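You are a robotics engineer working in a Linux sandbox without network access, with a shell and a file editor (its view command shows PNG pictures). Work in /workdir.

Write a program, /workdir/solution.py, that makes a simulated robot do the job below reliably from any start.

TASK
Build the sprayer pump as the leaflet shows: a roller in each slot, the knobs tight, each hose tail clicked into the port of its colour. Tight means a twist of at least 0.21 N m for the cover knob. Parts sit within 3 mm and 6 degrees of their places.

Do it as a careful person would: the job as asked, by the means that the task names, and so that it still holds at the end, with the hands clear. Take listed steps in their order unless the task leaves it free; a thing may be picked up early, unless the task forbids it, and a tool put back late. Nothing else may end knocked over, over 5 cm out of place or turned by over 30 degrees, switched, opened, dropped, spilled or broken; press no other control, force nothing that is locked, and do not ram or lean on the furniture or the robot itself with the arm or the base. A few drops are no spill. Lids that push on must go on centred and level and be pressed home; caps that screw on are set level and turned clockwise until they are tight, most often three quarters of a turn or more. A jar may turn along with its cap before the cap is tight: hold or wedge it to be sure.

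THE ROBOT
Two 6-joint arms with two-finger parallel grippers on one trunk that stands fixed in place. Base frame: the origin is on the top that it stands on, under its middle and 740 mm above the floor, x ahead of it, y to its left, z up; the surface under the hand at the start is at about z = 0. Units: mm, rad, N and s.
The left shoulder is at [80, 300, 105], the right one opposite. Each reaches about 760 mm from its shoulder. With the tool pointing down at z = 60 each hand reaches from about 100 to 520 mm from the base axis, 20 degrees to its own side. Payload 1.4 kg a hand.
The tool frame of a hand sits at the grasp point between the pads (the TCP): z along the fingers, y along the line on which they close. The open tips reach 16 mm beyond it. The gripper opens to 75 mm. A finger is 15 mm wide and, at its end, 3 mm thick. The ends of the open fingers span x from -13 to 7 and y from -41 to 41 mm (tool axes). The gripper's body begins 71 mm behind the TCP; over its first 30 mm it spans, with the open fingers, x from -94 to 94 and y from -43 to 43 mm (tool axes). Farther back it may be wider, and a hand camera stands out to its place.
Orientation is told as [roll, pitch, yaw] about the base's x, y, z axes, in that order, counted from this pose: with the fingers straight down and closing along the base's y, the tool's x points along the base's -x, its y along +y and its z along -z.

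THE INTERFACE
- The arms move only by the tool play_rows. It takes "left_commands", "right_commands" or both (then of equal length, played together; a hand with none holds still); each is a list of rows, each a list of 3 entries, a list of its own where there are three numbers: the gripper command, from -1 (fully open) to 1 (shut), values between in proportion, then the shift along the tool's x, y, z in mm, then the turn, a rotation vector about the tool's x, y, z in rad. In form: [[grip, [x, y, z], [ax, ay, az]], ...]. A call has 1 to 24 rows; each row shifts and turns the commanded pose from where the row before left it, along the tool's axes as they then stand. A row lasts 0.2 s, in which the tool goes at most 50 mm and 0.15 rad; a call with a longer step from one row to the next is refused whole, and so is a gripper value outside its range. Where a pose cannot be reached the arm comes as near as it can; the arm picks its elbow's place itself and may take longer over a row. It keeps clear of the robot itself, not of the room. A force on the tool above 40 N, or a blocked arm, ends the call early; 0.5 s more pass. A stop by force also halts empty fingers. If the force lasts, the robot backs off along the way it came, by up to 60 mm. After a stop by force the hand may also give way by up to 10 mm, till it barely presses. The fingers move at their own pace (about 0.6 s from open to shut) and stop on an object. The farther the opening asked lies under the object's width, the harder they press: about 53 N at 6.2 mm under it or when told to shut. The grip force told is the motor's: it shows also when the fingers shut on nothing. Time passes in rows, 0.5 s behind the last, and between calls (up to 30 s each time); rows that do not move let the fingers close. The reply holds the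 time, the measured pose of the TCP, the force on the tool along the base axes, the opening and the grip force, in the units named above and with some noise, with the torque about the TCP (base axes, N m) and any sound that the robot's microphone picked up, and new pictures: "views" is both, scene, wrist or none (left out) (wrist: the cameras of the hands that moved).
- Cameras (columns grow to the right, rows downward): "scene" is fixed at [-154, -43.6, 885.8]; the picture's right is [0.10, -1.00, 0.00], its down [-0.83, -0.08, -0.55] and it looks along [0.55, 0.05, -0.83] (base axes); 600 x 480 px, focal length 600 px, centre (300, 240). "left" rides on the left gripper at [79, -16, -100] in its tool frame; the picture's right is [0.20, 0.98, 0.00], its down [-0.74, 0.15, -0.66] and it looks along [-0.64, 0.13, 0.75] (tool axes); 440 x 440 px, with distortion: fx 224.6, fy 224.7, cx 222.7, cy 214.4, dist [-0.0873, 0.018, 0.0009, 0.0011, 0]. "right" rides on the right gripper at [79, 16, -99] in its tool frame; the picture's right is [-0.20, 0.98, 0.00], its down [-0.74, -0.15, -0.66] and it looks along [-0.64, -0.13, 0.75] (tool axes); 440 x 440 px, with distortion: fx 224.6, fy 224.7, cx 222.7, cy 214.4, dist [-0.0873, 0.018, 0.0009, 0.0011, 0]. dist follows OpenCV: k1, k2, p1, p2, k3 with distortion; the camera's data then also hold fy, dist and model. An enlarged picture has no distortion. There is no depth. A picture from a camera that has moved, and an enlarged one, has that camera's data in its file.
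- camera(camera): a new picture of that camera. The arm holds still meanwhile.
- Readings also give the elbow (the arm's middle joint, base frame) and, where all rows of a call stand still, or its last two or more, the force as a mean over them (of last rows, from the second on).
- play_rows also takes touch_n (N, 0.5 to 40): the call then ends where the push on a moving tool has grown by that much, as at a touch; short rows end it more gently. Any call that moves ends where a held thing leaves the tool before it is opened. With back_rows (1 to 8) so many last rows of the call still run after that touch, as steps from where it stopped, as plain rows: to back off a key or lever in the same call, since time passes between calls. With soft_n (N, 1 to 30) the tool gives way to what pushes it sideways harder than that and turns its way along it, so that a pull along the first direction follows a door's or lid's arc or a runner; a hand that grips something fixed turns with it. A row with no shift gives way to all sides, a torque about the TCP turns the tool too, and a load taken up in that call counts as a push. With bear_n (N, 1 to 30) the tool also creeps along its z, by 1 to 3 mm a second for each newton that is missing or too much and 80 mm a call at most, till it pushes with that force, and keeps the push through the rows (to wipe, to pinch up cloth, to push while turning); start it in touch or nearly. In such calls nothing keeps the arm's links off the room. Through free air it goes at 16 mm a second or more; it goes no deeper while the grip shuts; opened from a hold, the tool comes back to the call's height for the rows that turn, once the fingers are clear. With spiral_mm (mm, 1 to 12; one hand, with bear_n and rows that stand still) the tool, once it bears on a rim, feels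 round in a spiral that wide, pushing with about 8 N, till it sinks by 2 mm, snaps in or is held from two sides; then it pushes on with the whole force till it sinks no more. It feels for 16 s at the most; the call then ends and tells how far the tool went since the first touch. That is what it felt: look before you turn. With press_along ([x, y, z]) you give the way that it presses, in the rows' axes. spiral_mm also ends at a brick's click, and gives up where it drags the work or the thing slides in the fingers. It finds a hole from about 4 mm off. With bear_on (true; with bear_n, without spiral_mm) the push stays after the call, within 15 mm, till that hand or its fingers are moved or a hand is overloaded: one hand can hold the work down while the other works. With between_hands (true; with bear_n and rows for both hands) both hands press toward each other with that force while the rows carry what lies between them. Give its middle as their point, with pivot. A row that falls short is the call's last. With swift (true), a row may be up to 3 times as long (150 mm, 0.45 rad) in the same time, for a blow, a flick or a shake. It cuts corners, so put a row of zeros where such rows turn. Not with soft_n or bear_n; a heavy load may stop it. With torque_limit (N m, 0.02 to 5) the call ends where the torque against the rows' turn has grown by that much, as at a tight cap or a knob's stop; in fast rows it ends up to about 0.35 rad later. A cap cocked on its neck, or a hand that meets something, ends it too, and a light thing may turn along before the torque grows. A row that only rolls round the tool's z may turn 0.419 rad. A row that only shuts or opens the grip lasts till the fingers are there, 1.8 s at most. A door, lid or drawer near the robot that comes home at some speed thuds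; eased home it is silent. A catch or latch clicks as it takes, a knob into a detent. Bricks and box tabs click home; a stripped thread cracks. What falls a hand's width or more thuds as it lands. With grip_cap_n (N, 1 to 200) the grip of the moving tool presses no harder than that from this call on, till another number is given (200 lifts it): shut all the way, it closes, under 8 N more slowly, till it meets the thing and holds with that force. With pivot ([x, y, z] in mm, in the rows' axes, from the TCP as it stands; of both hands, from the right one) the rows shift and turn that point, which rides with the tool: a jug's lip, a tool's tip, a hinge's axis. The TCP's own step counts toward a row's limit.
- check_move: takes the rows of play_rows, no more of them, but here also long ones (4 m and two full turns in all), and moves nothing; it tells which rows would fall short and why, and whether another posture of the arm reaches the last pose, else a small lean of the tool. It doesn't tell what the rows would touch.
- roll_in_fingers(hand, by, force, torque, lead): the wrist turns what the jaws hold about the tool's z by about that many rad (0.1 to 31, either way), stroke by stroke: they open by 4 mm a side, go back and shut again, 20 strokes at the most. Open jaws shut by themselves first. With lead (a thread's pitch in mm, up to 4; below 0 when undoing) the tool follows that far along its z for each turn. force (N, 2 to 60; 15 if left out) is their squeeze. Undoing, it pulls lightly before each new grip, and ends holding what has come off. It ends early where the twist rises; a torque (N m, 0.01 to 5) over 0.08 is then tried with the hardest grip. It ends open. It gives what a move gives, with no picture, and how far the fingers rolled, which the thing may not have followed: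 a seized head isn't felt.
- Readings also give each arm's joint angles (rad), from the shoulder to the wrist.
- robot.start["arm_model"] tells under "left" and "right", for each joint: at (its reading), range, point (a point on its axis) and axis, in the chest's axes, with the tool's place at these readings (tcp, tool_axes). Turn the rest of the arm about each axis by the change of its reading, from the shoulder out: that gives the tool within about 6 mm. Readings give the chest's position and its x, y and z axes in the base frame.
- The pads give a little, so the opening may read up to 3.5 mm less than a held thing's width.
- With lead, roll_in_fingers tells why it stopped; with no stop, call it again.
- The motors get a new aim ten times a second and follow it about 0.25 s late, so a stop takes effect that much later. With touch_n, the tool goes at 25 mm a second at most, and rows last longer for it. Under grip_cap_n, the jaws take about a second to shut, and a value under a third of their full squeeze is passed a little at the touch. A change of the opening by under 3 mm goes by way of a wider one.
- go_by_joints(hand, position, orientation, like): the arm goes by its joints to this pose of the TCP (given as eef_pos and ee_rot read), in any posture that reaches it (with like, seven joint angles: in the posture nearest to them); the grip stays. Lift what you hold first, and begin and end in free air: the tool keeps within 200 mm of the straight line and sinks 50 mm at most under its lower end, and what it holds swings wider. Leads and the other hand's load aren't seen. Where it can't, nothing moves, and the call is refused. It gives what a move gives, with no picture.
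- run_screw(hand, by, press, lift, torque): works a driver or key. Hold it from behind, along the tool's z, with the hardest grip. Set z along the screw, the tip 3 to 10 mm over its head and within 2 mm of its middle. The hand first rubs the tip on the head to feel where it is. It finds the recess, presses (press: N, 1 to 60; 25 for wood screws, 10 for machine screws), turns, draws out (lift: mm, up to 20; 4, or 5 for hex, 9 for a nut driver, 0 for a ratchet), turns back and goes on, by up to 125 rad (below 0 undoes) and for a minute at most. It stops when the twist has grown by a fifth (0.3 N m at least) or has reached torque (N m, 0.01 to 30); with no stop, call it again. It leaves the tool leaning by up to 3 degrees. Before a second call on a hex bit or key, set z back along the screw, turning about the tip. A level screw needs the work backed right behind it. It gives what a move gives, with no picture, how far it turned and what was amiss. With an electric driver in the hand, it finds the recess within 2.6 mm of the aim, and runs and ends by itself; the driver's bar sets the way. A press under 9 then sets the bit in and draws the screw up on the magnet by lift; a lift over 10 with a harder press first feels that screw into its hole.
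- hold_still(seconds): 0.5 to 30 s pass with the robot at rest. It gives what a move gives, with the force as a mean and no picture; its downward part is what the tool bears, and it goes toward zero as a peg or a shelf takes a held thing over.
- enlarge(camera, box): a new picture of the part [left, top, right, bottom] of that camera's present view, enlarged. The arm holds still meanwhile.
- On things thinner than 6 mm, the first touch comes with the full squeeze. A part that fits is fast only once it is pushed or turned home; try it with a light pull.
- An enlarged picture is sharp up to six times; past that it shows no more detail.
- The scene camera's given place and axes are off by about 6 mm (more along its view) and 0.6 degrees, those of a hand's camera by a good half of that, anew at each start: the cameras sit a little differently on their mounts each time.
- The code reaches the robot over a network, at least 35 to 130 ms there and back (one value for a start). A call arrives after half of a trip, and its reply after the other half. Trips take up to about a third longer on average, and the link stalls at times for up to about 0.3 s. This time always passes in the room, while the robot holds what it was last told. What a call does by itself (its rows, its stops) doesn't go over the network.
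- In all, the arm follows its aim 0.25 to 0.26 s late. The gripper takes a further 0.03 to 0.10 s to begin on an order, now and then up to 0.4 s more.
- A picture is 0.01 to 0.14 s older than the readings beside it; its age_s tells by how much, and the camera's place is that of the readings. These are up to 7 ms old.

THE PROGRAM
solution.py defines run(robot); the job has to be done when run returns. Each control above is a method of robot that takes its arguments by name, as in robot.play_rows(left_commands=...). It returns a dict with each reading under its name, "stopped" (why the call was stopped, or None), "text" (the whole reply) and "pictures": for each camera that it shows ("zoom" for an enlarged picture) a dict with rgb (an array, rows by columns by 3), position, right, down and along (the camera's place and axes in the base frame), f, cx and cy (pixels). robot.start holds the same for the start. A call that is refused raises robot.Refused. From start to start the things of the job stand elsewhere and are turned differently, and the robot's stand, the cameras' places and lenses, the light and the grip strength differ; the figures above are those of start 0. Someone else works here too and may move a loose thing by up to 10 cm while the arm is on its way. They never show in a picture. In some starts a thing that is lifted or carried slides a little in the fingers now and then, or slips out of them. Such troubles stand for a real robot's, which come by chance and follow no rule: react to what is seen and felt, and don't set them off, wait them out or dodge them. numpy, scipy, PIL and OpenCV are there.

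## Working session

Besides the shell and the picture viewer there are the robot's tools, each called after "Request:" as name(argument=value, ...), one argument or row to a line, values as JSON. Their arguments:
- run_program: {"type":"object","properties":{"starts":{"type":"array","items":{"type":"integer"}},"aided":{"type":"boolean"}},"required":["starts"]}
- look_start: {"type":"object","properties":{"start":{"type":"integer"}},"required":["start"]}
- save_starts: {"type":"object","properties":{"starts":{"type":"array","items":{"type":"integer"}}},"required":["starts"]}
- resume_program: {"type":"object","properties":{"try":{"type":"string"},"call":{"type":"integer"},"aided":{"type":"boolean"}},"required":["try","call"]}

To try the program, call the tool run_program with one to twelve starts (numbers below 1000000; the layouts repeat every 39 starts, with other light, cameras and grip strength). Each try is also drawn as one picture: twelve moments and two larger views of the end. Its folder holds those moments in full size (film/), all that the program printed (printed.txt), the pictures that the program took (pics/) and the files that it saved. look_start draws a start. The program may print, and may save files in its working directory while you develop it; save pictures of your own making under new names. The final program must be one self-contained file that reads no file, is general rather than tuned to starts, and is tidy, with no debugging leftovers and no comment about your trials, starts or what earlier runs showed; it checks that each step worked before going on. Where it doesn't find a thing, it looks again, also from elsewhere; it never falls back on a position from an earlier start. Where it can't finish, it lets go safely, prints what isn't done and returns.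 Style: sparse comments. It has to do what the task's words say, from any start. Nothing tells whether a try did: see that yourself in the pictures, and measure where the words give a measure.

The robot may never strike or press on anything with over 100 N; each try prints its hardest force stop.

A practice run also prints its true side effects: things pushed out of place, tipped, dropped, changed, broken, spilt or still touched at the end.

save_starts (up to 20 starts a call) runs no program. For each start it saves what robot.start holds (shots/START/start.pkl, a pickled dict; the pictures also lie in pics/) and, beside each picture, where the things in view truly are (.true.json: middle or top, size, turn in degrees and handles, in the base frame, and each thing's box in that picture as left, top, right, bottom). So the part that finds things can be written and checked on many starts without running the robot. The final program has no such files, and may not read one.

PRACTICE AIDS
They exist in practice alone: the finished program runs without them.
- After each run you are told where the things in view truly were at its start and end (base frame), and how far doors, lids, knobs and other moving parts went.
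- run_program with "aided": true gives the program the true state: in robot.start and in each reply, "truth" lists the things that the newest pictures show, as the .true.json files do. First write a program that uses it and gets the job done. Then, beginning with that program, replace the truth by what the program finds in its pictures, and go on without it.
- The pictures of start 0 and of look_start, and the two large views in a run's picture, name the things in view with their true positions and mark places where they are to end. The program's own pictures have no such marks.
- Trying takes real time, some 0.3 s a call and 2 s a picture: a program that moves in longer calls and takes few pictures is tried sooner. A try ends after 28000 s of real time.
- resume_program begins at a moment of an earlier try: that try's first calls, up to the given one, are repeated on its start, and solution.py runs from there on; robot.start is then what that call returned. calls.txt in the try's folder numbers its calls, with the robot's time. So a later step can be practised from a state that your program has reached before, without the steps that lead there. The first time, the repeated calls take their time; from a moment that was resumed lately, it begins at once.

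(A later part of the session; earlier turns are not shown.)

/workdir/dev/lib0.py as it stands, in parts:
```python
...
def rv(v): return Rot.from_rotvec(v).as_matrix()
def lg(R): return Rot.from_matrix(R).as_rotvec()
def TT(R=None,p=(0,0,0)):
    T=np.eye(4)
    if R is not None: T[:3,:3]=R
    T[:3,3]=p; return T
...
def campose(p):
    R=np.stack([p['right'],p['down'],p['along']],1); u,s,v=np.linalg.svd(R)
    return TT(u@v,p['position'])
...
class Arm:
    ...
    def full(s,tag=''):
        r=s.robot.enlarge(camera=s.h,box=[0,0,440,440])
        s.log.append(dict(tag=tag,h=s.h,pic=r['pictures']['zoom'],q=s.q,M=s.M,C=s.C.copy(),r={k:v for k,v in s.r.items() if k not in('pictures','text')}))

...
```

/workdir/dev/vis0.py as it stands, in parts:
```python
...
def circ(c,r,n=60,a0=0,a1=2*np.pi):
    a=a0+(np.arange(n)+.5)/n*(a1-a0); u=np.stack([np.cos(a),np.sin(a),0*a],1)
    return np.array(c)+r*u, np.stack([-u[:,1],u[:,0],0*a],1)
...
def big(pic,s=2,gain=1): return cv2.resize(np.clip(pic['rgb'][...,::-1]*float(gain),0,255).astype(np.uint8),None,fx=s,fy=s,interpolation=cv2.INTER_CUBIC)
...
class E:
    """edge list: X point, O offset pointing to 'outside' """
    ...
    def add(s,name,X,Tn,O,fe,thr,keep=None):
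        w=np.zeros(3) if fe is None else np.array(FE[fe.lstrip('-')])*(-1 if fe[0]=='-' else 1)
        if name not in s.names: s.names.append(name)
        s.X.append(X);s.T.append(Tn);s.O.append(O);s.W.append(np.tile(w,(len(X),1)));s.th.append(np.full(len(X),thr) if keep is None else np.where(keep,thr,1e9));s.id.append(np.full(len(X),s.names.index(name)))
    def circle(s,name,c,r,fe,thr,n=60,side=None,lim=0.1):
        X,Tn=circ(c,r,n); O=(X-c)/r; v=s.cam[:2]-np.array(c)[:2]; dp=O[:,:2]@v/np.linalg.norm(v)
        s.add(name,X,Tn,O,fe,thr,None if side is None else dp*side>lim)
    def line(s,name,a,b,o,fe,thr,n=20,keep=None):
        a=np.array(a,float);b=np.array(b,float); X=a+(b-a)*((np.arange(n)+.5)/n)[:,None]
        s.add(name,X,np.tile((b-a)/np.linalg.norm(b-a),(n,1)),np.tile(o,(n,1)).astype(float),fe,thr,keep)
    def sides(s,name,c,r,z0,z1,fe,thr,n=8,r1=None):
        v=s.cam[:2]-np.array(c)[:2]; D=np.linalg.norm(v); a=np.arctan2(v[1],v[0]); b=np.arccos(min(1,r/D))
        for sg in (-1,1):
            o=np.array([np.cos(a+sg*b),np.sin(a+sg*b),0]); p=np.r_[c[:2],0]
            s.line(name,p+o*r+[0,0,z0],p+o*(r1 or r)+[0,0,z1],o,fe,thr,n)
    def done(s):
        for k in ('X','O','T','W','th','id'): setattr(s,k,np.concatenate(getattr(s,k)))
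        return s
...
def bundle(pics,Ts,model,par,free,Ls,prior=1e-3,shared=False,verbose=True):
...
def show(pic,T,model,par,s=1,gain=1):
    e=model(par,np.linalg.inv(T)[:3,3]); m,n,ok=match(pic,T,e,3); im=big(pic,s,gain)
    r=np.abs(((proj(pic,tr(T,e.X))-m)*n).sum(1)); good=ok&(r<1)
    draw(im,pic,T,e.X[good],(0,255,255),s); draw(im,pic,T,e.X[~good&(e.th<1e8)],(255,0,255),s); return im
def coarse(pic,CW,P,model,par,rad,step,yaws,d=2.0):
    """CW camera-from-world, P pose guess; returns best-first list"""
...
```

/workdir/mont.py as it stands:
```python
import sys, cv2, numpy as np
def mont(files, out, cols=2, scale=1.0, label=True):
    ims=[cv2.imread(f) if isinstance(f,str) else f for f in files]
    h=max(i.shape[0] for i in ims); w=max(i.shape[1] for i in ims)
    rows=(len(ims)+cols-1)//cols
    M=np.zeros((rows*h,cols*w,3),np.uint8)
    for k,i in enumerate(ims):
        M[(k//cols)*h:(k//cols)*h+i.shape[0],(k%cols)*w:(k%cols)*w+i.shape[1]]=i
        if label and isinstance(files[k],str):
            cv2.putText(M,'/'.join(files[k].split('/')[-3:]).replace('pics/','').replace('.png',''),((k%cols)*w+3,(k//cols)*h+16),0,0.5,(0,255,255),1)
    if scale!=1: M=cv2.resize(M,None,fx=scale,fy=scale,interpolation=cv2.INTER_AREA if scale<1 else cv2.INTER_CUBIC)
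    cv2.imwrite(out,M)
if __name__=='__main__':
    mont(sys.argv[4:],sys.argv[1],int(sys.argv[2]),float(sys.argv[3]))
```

View /workdir/start0/pics/000_scene.png

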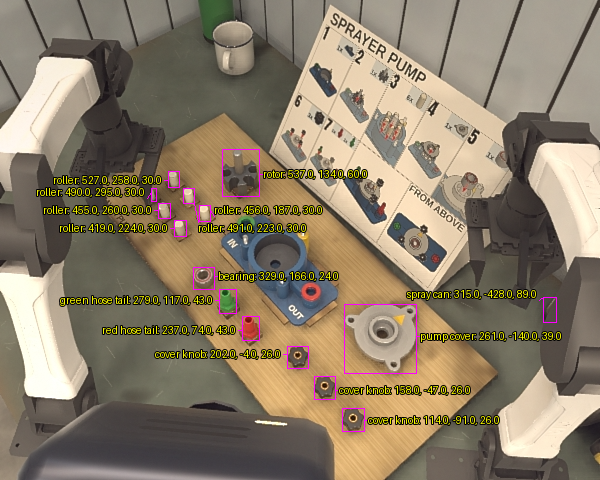

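```bash
cd /workdir; cat > dev/v1.py <<'E'
import sys; sys.path.insert(0,'/workdir/dev'); sys.path.insert(0,'/workdir')
from vis0 import *; from mont import mont
log=pickle.load(open('runs/005_start0/log.pkl','rb'))
print([(i,e['tag']) for i,e in enumerate(log)])
mont([big(e['pic'],1) for e in log if e['tag'] in('rotor','cover','knob')],'tmp/a.png',4)
E
python3 dev/v1.py; python3 mont.py tmp/b.png 4 1 $(for n in 049 053 056 060 065 069 072 076 081 085 088 092; do echo runs/004_start0/pics/${n}_zoom.png; done); cat shots/0/pics/*scene*.true.json | head -c 3500
```

```text
[(0, 'pump'), (1, 'pump'), (2, 'pump'), (3, 'pump'), (4, 'pump'), (5, 'pump'), (6, 'pump'), (7, 'pump'), (8, 'pump'), (9, 'pump'), (10, 'pump'), (11, 'pump'), (12, 'pump'), (13, 'pump'), (14, 'pump'), (15, 'pump'), (16, 'rotor'), (17, 'rotor'), (18, 'rotor'), (19, 'rotor'), (20, 'rotorfull'), (21, 'cover'), (22, 'cover'), (23, 'cover'), (24, 'cover'), (25, 'coverfull'), (26, 'knob'), (27, 'knob'), (28, 'knob'), (29, 'knob'), (30, 'knobfull')]
{"time_s": 0.0, "things": [{"name": "rotor", "centre": [537.0, 134.0, 60.0], "size": [62.0, 65.0, 92.0], "yaw": -135.0, "tilt": 0, "foot_top_z": [14.0, 106.0], "box": [222, 149, 259, 196]}, {"name": "roller", "centre": [527.0, 258.0, 30.0], "size": [16.0, 16.0, 31.0], "yaw": -135.0, "tilt": 0, "foot_top_z": [14.0, 45.0], "box": [168, 171, 179, 187]}, {"name": "roller", "centre": [491.0, 223.0, 30.0], "size": [16.0, 16.0, 31.0], "yaw": -135.0, "tilt": 0, "foot_top_z": [14.0, 45.0], "box": [183, 188, 194, 203]}, {"name": "roller", "centre": [456.0, 187.0, 30.0], "size": [16.0, 16.0, 31.0], "yaw": -135.0, "tilt": 0, "foot_top_z": [14.0, 45.0], "box": [199, 205, 210, 221]}, {"name": "roller", "centre": [490.0, 295.0, 30.0], "size": [16.0, 16.0, 31.0], "yaw": -135.0, "tilt":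 0, "foot_top_z": [14.0, 45.0], "box": [151, 188, 156, 201]}, {"name": "roller", "centre": [455.0, 260.0, 30.0], "size": [16.0, 16.0, 31.0], "yaw": -135.0, "tilt": 0, "foot_top_z": [14.0, 45.0], "box": [158, 203, 170, 218]}, {"name": "roller", "centre": [419.0, 224.0, 30.0], "size": [16.0, 16.0, 31.0], "yaw": -135.0, "tilt": 0, "foot_top_z": [14.0, 45.0], "box": [174, 220, 186, 236]}, {"name": "pump cover", "centre": [261.0, -140.0, 39.0], "size": [115.0, 113.0, 25.0], "yaw": -135.0, "tilt": 0, "foot_top_z": [26.0, 51.0], "box": [344, 304, 416, 373]}, {"name": "bearing", "centre": [329.0, 166.0, 24.0], "size": [32.0, 32.0, 20.0], "yaw": -135.0, "tilt": 0, "foot_top_z": [14.0, 34.0], "box": [193, 267, 214, 289]}, {"name": "cover knob", "centre": [202.0, -4.0, 26.0], "size": [31.0, 31.0, 24.0], "yaw": -135.0, "tilt": 0, "foot_top_z": [14.0, 38.0], "box": [287, 346, 308, 368]}, {"name": "cover knob", "centre": [158.0, -47.0, 26.0], "size": [31.0, 31.0, 24.0], "yaw": -135.0, "tilt": 0, "foot_top_z": [14.0, 38.0], "box": [314, 376, 335, 399]}, {"name": "cover knob", "centre": [114.0, -91.0, 26.0], "size": [31.0, 31.0, 24.0], "yaw": -135.0, "tilt": 0, "foot_top_z": [14.0, 38.0], "box": [342, 408, 364, 431]}, {"name": "green hose tail", "centre": [279.0, 117.0, 43.0], "size": [24.0, 28.0, 58.0], "yaw": -135.0, "tilt": 0, "foot_top_z": [14.0, 72.0], "box": [219, 289, 236, 313]}, {"name": "red hose tail", "centre": [237.0, 74.0, 43.0], "size": [24.0, 28.0, 58.0], "yaw": -135.0, "tilt": 0, "foot_top_z": [14.0, 72.0], "box": [242, 316, 259, 340]}, {"name": "lid", "centre": [315.0, -428.0, 173.0], "size": [66.0, 66.0, 51.0], "yaw": -135.0, "tilt": 0, "foot_top_z": [147.0, 199.0]}, {"name": "spray can", "centre": [315.0, -428.0, 89.0], "size": [66.0, 66.0, 179.0], "yaw": -135.0, "tilt":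 0, "foot_top_z": [0.0, 179.0], "box": [543, 297, 556, 322]}]}
```

View /workdir/tmp/a.png

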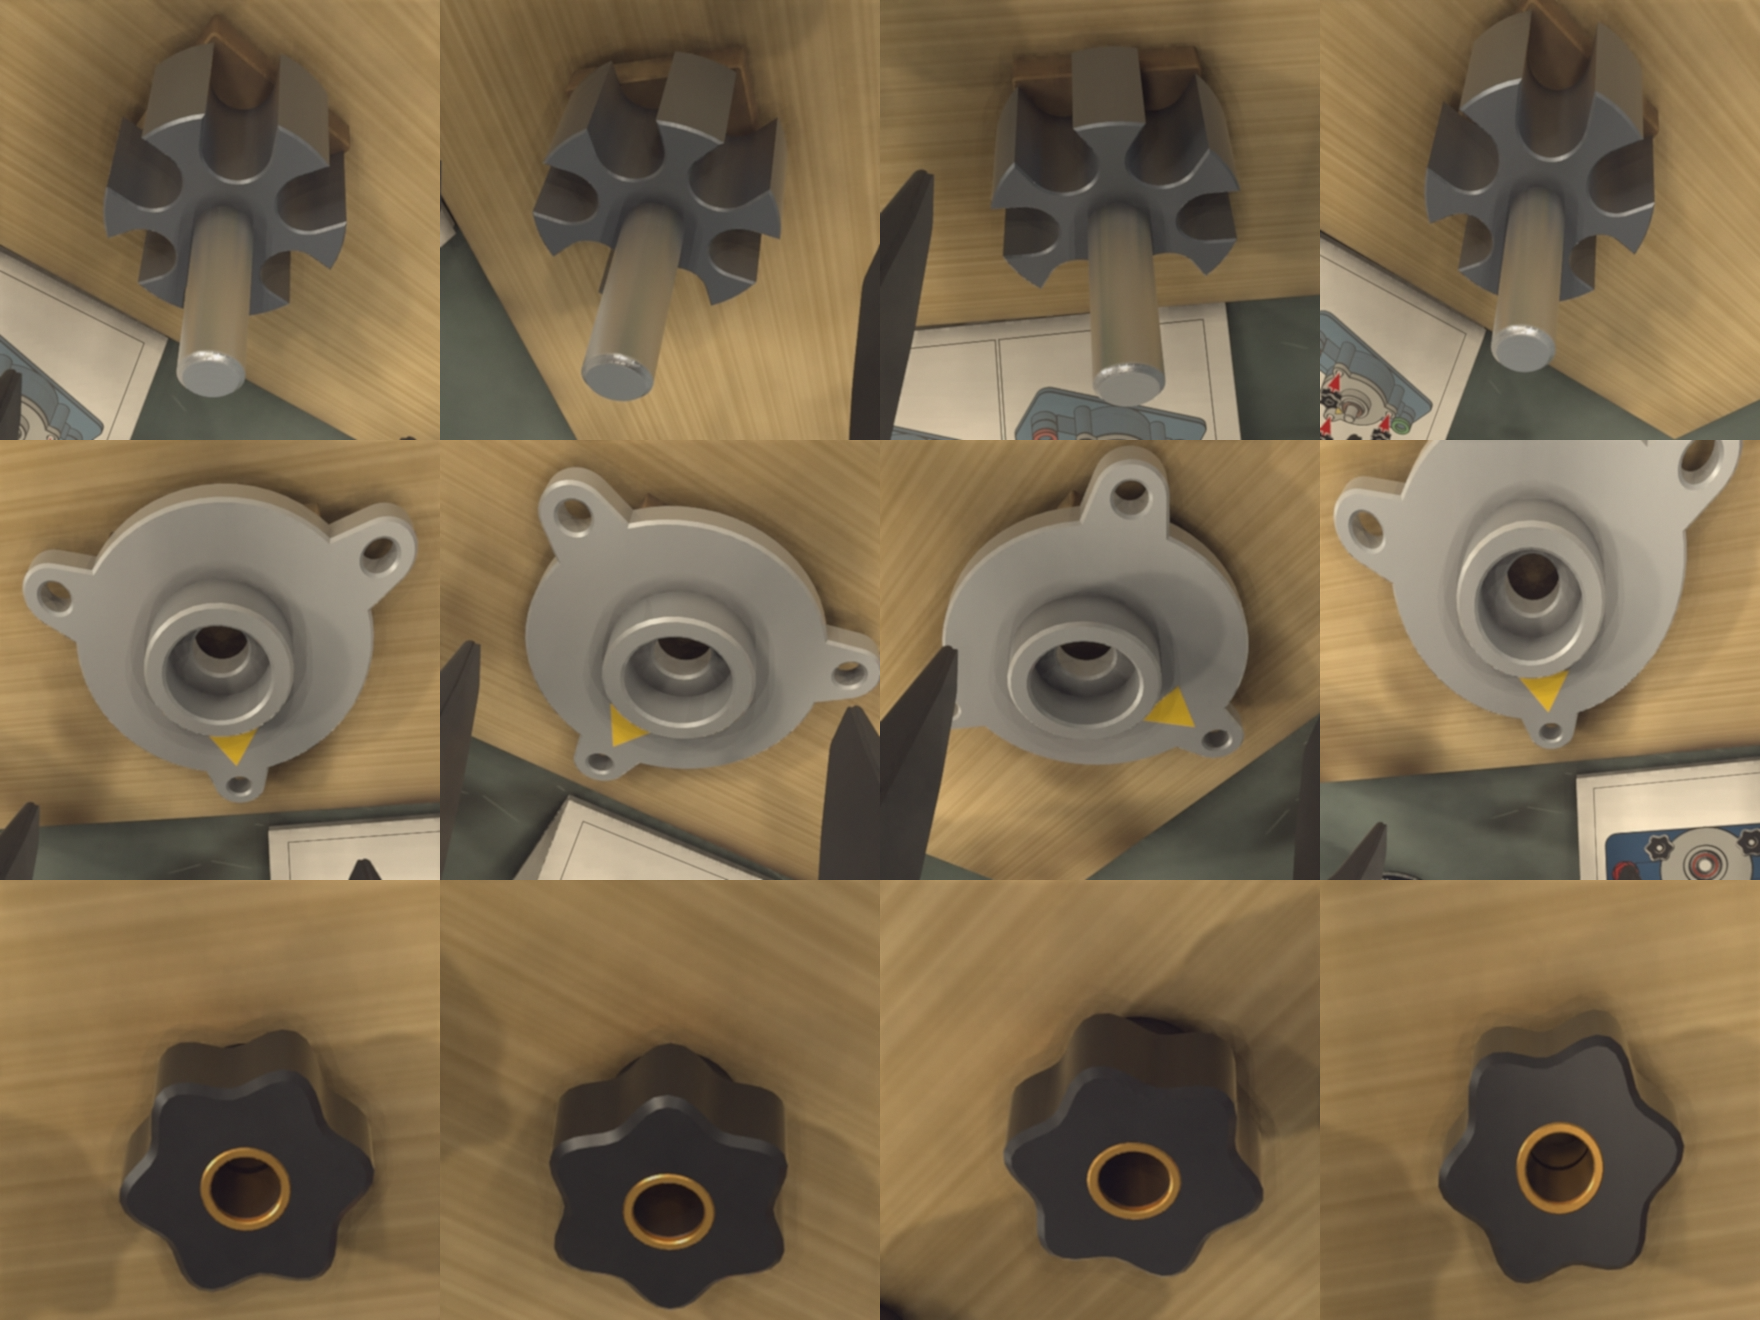

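View /workdir/tmp/b.png

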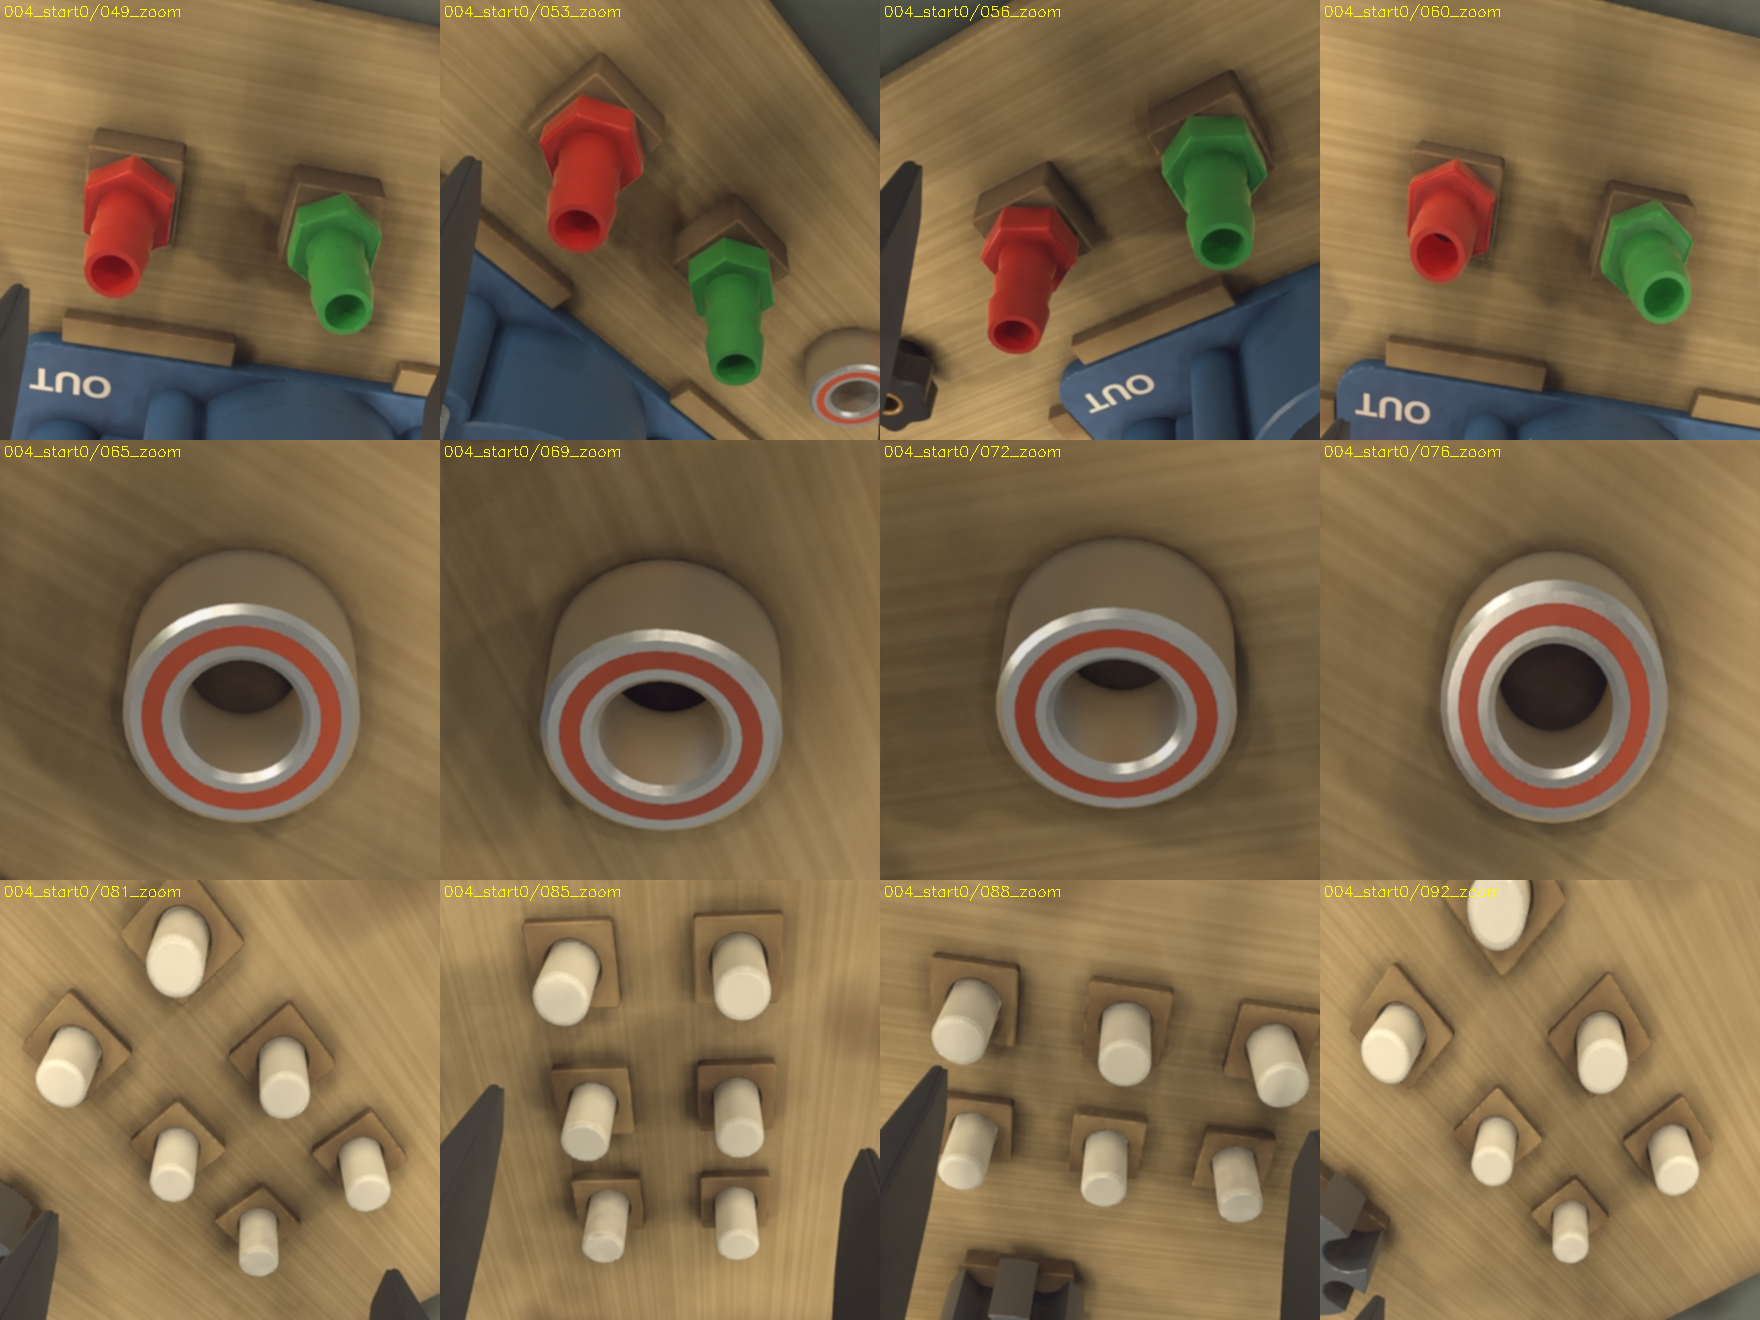

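```bash
cd /workdir; cat > dev/m_rotor.py <<'E'
import sys; sys.path.insert(0,'/workdir/dev'); sys.path.insert(0,'/workdir')
from vis0 import *; from mont import mont
def model(p,cam):
    e=E(cam); H=p['H']; R=p['R']; w=p['w']; c=p['c']
    def hid(X):
        d=X-cam; t=((-cam[:2])*d[:,:2]).sum(1)/(d[:,:2]**2).sum(1); Q=cam+d*t[:,None]
        return (t<1)&(np.hypot(Q[:,0],Q[:,1])<9.5)&(Q[:,2]<114)
    for k in range(6):
        a=k*np.pi/3; u=np.array([np.cos(a),np.sin(a),0]); v=np.array([-u[1],u[0],0]); b=np.arcsin(w/R)
        X,Tn=circ((0,0,H),R,8,a+b+.04,a+np.pi/3-b-.04); O=X*[1,1,0]/R; far=((cam-X)*O).sum(1)<0
        e.add('rim',X,Tn,O,'-warm',.2,far&~hid(X))
        X,Tn=circ((0,0,p['Hb']),R,8,a+b+.04,a+np.pi/3-b-.04)
        e.add('bot',X,Tn,O,None,.3,((cam-X)*O).sum(1)>10)
        C=u*c+[0,0,H]; X,Tn=circ(C,w,12,a+np.pi/2,a+1.5*np.pi); O=(C-X)/w
        e.add('slot',X,Tn,O,'lum',.15,(((cam-X)*O).sum(1)<0)&~hid(X))
        L=np.sqrt(R*R-w*w)
        for s in(-1,1):
            X=np.array([u*t+v*s*w+[0,0,H] for t in np.linspace(c,L-1,5)]); O=np.tile(-s*v,(5,1))
            e.add('wall',X,np.tile(u,(5,1)),O,None,.3,(((cam-X)*O).sum(1)<0)&~hid(X))
            P=u*L+v*s*w; n=P/R; f1=(cam-P)[:2]@n[:2]>0; f2=(cam-P)[:2]@(-s*v)[:2]>0
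            e.line('vert',P+[0,0,p['Hb']+2],P+[0,0,H-2],n,None,.3,8,np.full(8,f1))
    e.sides('shaft',(0,0),p['rs'],H+4,103,None,.3,16)
    e.circle('top',(0,0,p['T']),p['rt'],None,.3,24,-1,0.1)
    return e.done()
if __name__=='__main__':
    log=[e for e in pickle.load(open('/workdir/runs/005_start0/log.pkl','rb')) if e['tag']=='rotor']
    TP=TT(rv([0,0,np.radians(-135)]),[537,134,0])
    pics=[e['pic'] for e in log]
    par=dict(H=58,Hb=27,R=32.5,w=8.7,c=21,rs=7.5,T=105,rt=7.3)
    Ts=[]
    for p in pics:
        CW=np.linalg.inv(campose(p)); s,P=coarse(p,CW,TP,model,par,15,1,[0],1)[0]; print(s,P[:3,3]); Ts.append(CW@P)
    Ts,par=bundle(pics,Ts,model,par,[],[15,10,10],prior=10)
    Ts,par=bundle(pics,Ts,model,par,['H','Hb','w','c','rs','rt'],[15,10,10,8,6,6,4,4,3,3],prior=1)
    mont([show(p,T,model,par,2) for p,T in zip(pics,Ts)],'/workdir/tmp/a.png',2)
    for e,T in zip(log,Ts):
        P=campose(e['pic'])@T; print(P[:3,3].round(1),np.degrees(lg(P[:3,:3]@TP[:3,:3].T)).round(2))
E
python3 dev/m_rotor.py
```

```text
0.5222153492462941 [537. 135.   0.]
0.4267850654712622 [540. 134.   0.]
0.43387042284011834 [541. 135.   0.]
0.5308276437123616 [540. 133.   0.]
rim:91/0.18/0.26 bot:76/0.31/0.60 slot:62/-6.85/6.94 wall:100/0.09/0.63 vert:158/-0.05/0.70 shaft:120/-2.40/2.57 top:28/-8.49/8.49
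{'H': 58.0, 'Hb': 27.0, 'R': 32.5, 'w': 8.7, 'c': 21.0, 'rs': 7.5, 'T': 105.0, 'rt': 7.3}
rim:90/0.01/0.17 bot:71/-0.01/0.19 slot:72/0.04/0.37 wall:100/0.09/0.28 vert:157/0.04/0.13 shaft:122/-0.00/0.15 top:45/0.00/0.33
{'H': 54.38, 'Hb': 24.13, 'R': 32.5, 'w': 8.48, 'c': 23.95, 'rs': 8.01, 'T': 105.0, 'rt': 7.71}
[539.8 134.6   1.4] [ 0.51 -0.06  0.23]
[541.3 134.4   3. ] [ 0.54 -0.46  0.31]
[541.1 135.    3.3] [ 0.75 -0.22 -0.07]
[541.7 132.6   2.7] [ 0.24 -0.66  0.57]
```

View /workdir/tmp/a.png

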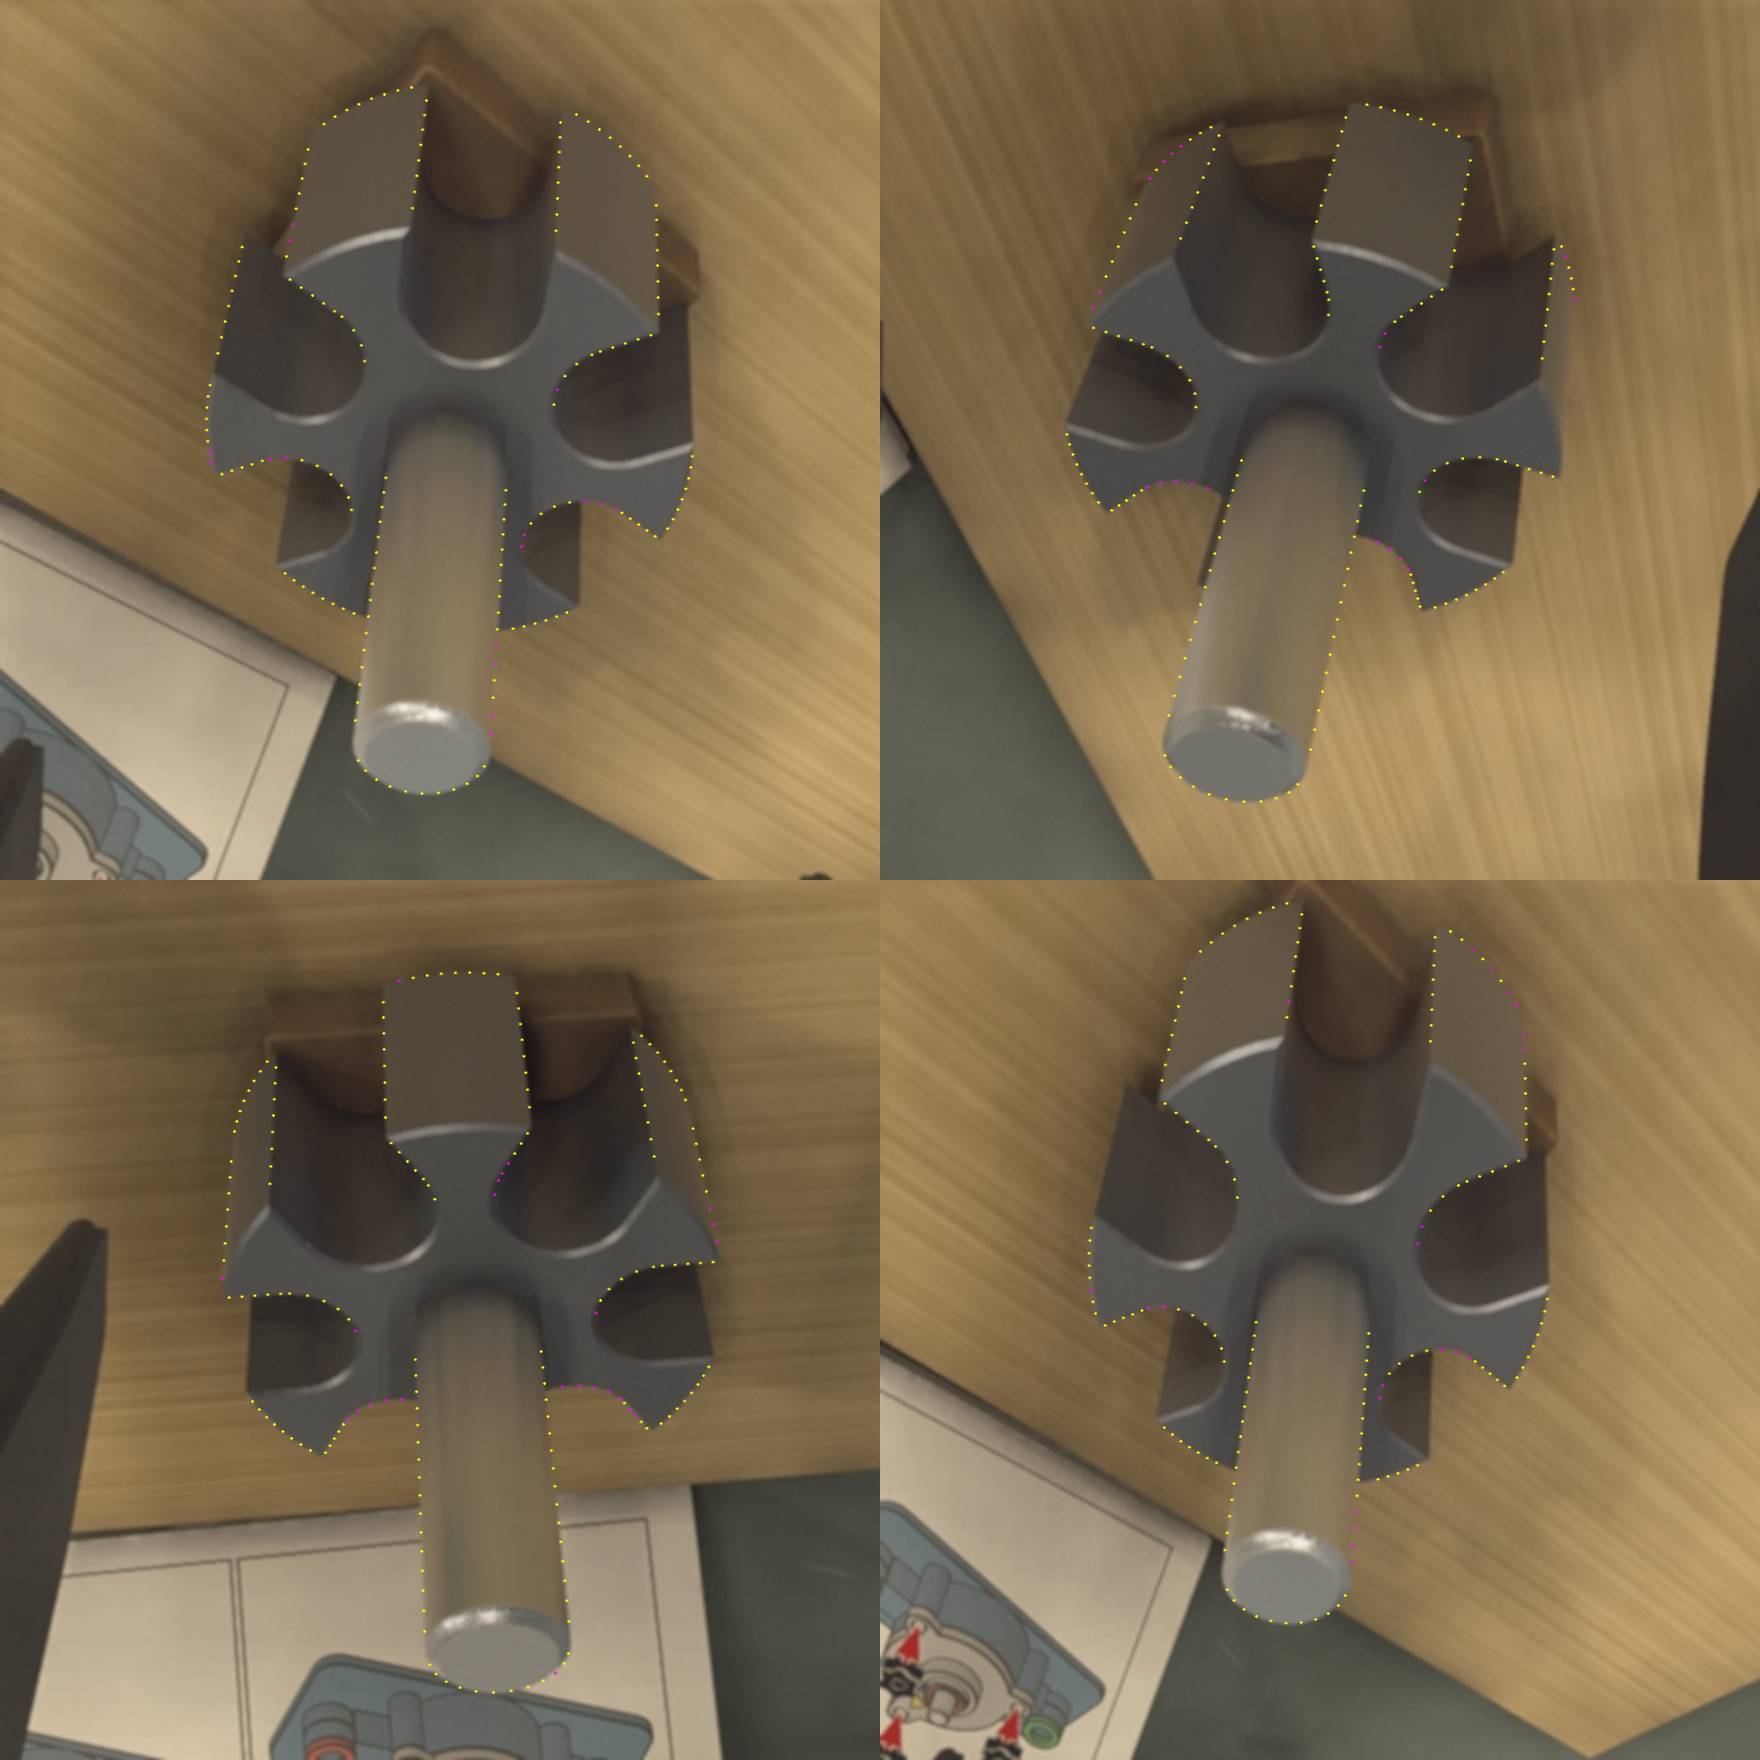

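```bash
cd /workdir; cat > dev/m_cover.py <<'E'
import sys; sys.path.insert(0,'/workdir/dev'); sys.path.insert(0,'/workdir')
from vis0 import *; from mont import mont
def model(p,cam):
    e=E(cam); H=p['H']; R=p['R']; B=np.array([0,p['by']])
    def hid(X):
        d=X-cam; Q=cam+d*((p['T']-cam[2])/d[:,2])[:,None]
        return np.hypot(Q[:,0],Q[:,1]-p['by'])<p['rb']+1.5
    for k in range(3):
        a=np.pi/2+k*2*np.pi/3; u=np.array([np.cos(a),np.sin(a),0]); v=np.array([-u[1],u[0],0])
        X,Tn=circ((0,0,H),R,24,a+.27,a+2*np.pi/3-.27); O=X*[1,1,0]/R; far=((cam-X)*O).sum(1)<0
        e.add('rim',X,Tn,O,'-warm',.15,far&~hid(X))
        X=X*[1,1,0]+[0,0,p['Hb']]; e.add('bot',X,Tn,O,'-warm',.1,((cam-X)*O).sum(1)>10)
        C=u*p['s']+[0,0,H]; X,Tn=circ(C,p['re'],14,a-np.pi/2,a+np.pi/2); O=(X-C)/p['re']
        e.add('ear',X,Tn,O,'-warm',.15,((cam-X)*O).sum(1)<0)
        X=X*[1,1,0]+[0,0,p['Hb']]; e.add('earb',X,Tn,O,'-warm',.1,((cam-X)*O).sum(1)>10)
        e.circle('hole',C,p['rh'],'-lum',.12,20,1,0)
    e.circle('bo',(0,p['by'],p['T']),p['rb'],None,.2,50,-1,0)
    e.circle('bi',(0,p['by'],p['Ti']),p['ri'],'-lum',.15,50,1,0)
    e.circle('bi2',(0,p['by'],p['Ti2']),p['ri2'],'-lum',.15,50,-1,0.2)
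    A=np.array([0,p['ay'],H]);
    for s in(-1,1):
        Bq=np.array([s*p['aw'],p['ab'],H]); X=A+(Bq-A)*((np.arange(10)+.5)/10)[:,None]
        e.line('arrow',A,Bq,(s,.5,0),'yellow',.3,10,~hid(X))
    return e.done()
if __name__=='__main__':
    log=[e for e in pickle.load(open('/workdir/runs/005_start0/log.pkl','rb')) if e['tag']=='cover']
    TP=TT(rv([0,0,np.radians(-135)]),[261,-140,0])@TT(None,[0,-8.5,0])
    pics=[e['pic'] for e in log]
    par=dict(H=34,Hb=26,R=48,s=55,re=10,rh=4.75,by=-5,T=51,Ti=51,Ti2=51,rb=22,ri=16.5,ri2=17,ay=42,ab=26,aw=8)
    Ts=[]
    for p in pics:
        CW=np.linalg.inv(campose(p)); s,P=coarse(p,CW,TP,model,par,15,1,[0],1.5)[0]; print(s,P[:3,3]); Ts.append(CW@P)
    Ts,par=bundle(pics,Ts,model,par,[],[15,10,10],prior=10)
    Ts,par=bundle(pics,Ts,model,par,[k for k in par if k not in('s','T')],[15,10,10,8,6,6,4,4,3,3],prior=1)
    mont([show(p,T,model,par,2) for p,T in zip(pics,Ts)],'/workdir/tmp/a.png',2)
    for e,T in zip(log,Ts):
        P=campose(e['pic'])@T; print(P[:3,3].round(1),np.degrees(lg(P[:3,:3]@TP[:3,:3].T)).round(2))
E
python3 dev/m_cover.py
```

```text
0.5654578897425838 [ 258.98959236 -139.98959236    0.        ]
0.5484698437008204 [ 261.98959236 -136.98959236    0.        ]
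0.5071868421190379 [ 257.98959236 -140.98959236    0.        ]
0.4235278277113887 [ 262.98959236 -144.98959236    0.        ]
rim:181/-1.14/1.14 bot:75/0.23/0.41 ear:95/-0.55/1.11 earb:48/-0.24/0.91 hole:106/0.61/1.00 bo:100/-0.84/1.58 bi:95/-0.40/0.80 bi2:85/3.33/3.33 arrow:58/-4.79/4.79
{'H': 34.0, 'Hb': 26.0, 'R': 48.0, 's': 55.0, 're': 10.0, 'rh': 4.75, 'by': -5.0, 'T': 51.0, 'Ti': 51.0, 'Ti2': 51.0, 'rb': 22.0, 'ri': 16.5, 'ri2': 17.0, 'ay': 42.0, 'ab': 26.0, 'aw': 8.0}
rim:181/0.03/0.23 bot:69/0.02/0.12 ear:94/0.06/0.26 earb:45/-0.02/0.13 hole:109/-0.01/0.28 bo:100/0.03/0.22 bi:98/-0.05/0.21 bi2:84/-0.01/0.07 arrow:70/0.00/0.39
{'H': 36.11, 'Hb': 28.06, 'R': 47.89, 's': 55.0, 're': 9.89, 'rh': 4.72, 'by': -4.89, 'T': 51.0, 'Ti': 50.94, 'Ti2': 50.91, 'rb': 22.91, 'ri': 16.25, 'ri2': 16.34, 'ay': 44.95, 'ab': 26.78, 'aw': 10.0}
[ 258.9 -136.     5.5] [-0.55 -0.57  0.16]
[ 259.  -134.4    6.2] [-0.34 -0.66  0.66]
[ 259.3 -136.     6.8] [-0.55 -0.55  0.07]
[ 257.3 -139.3    6.7] [-1.08 -0.57  0.39]
```

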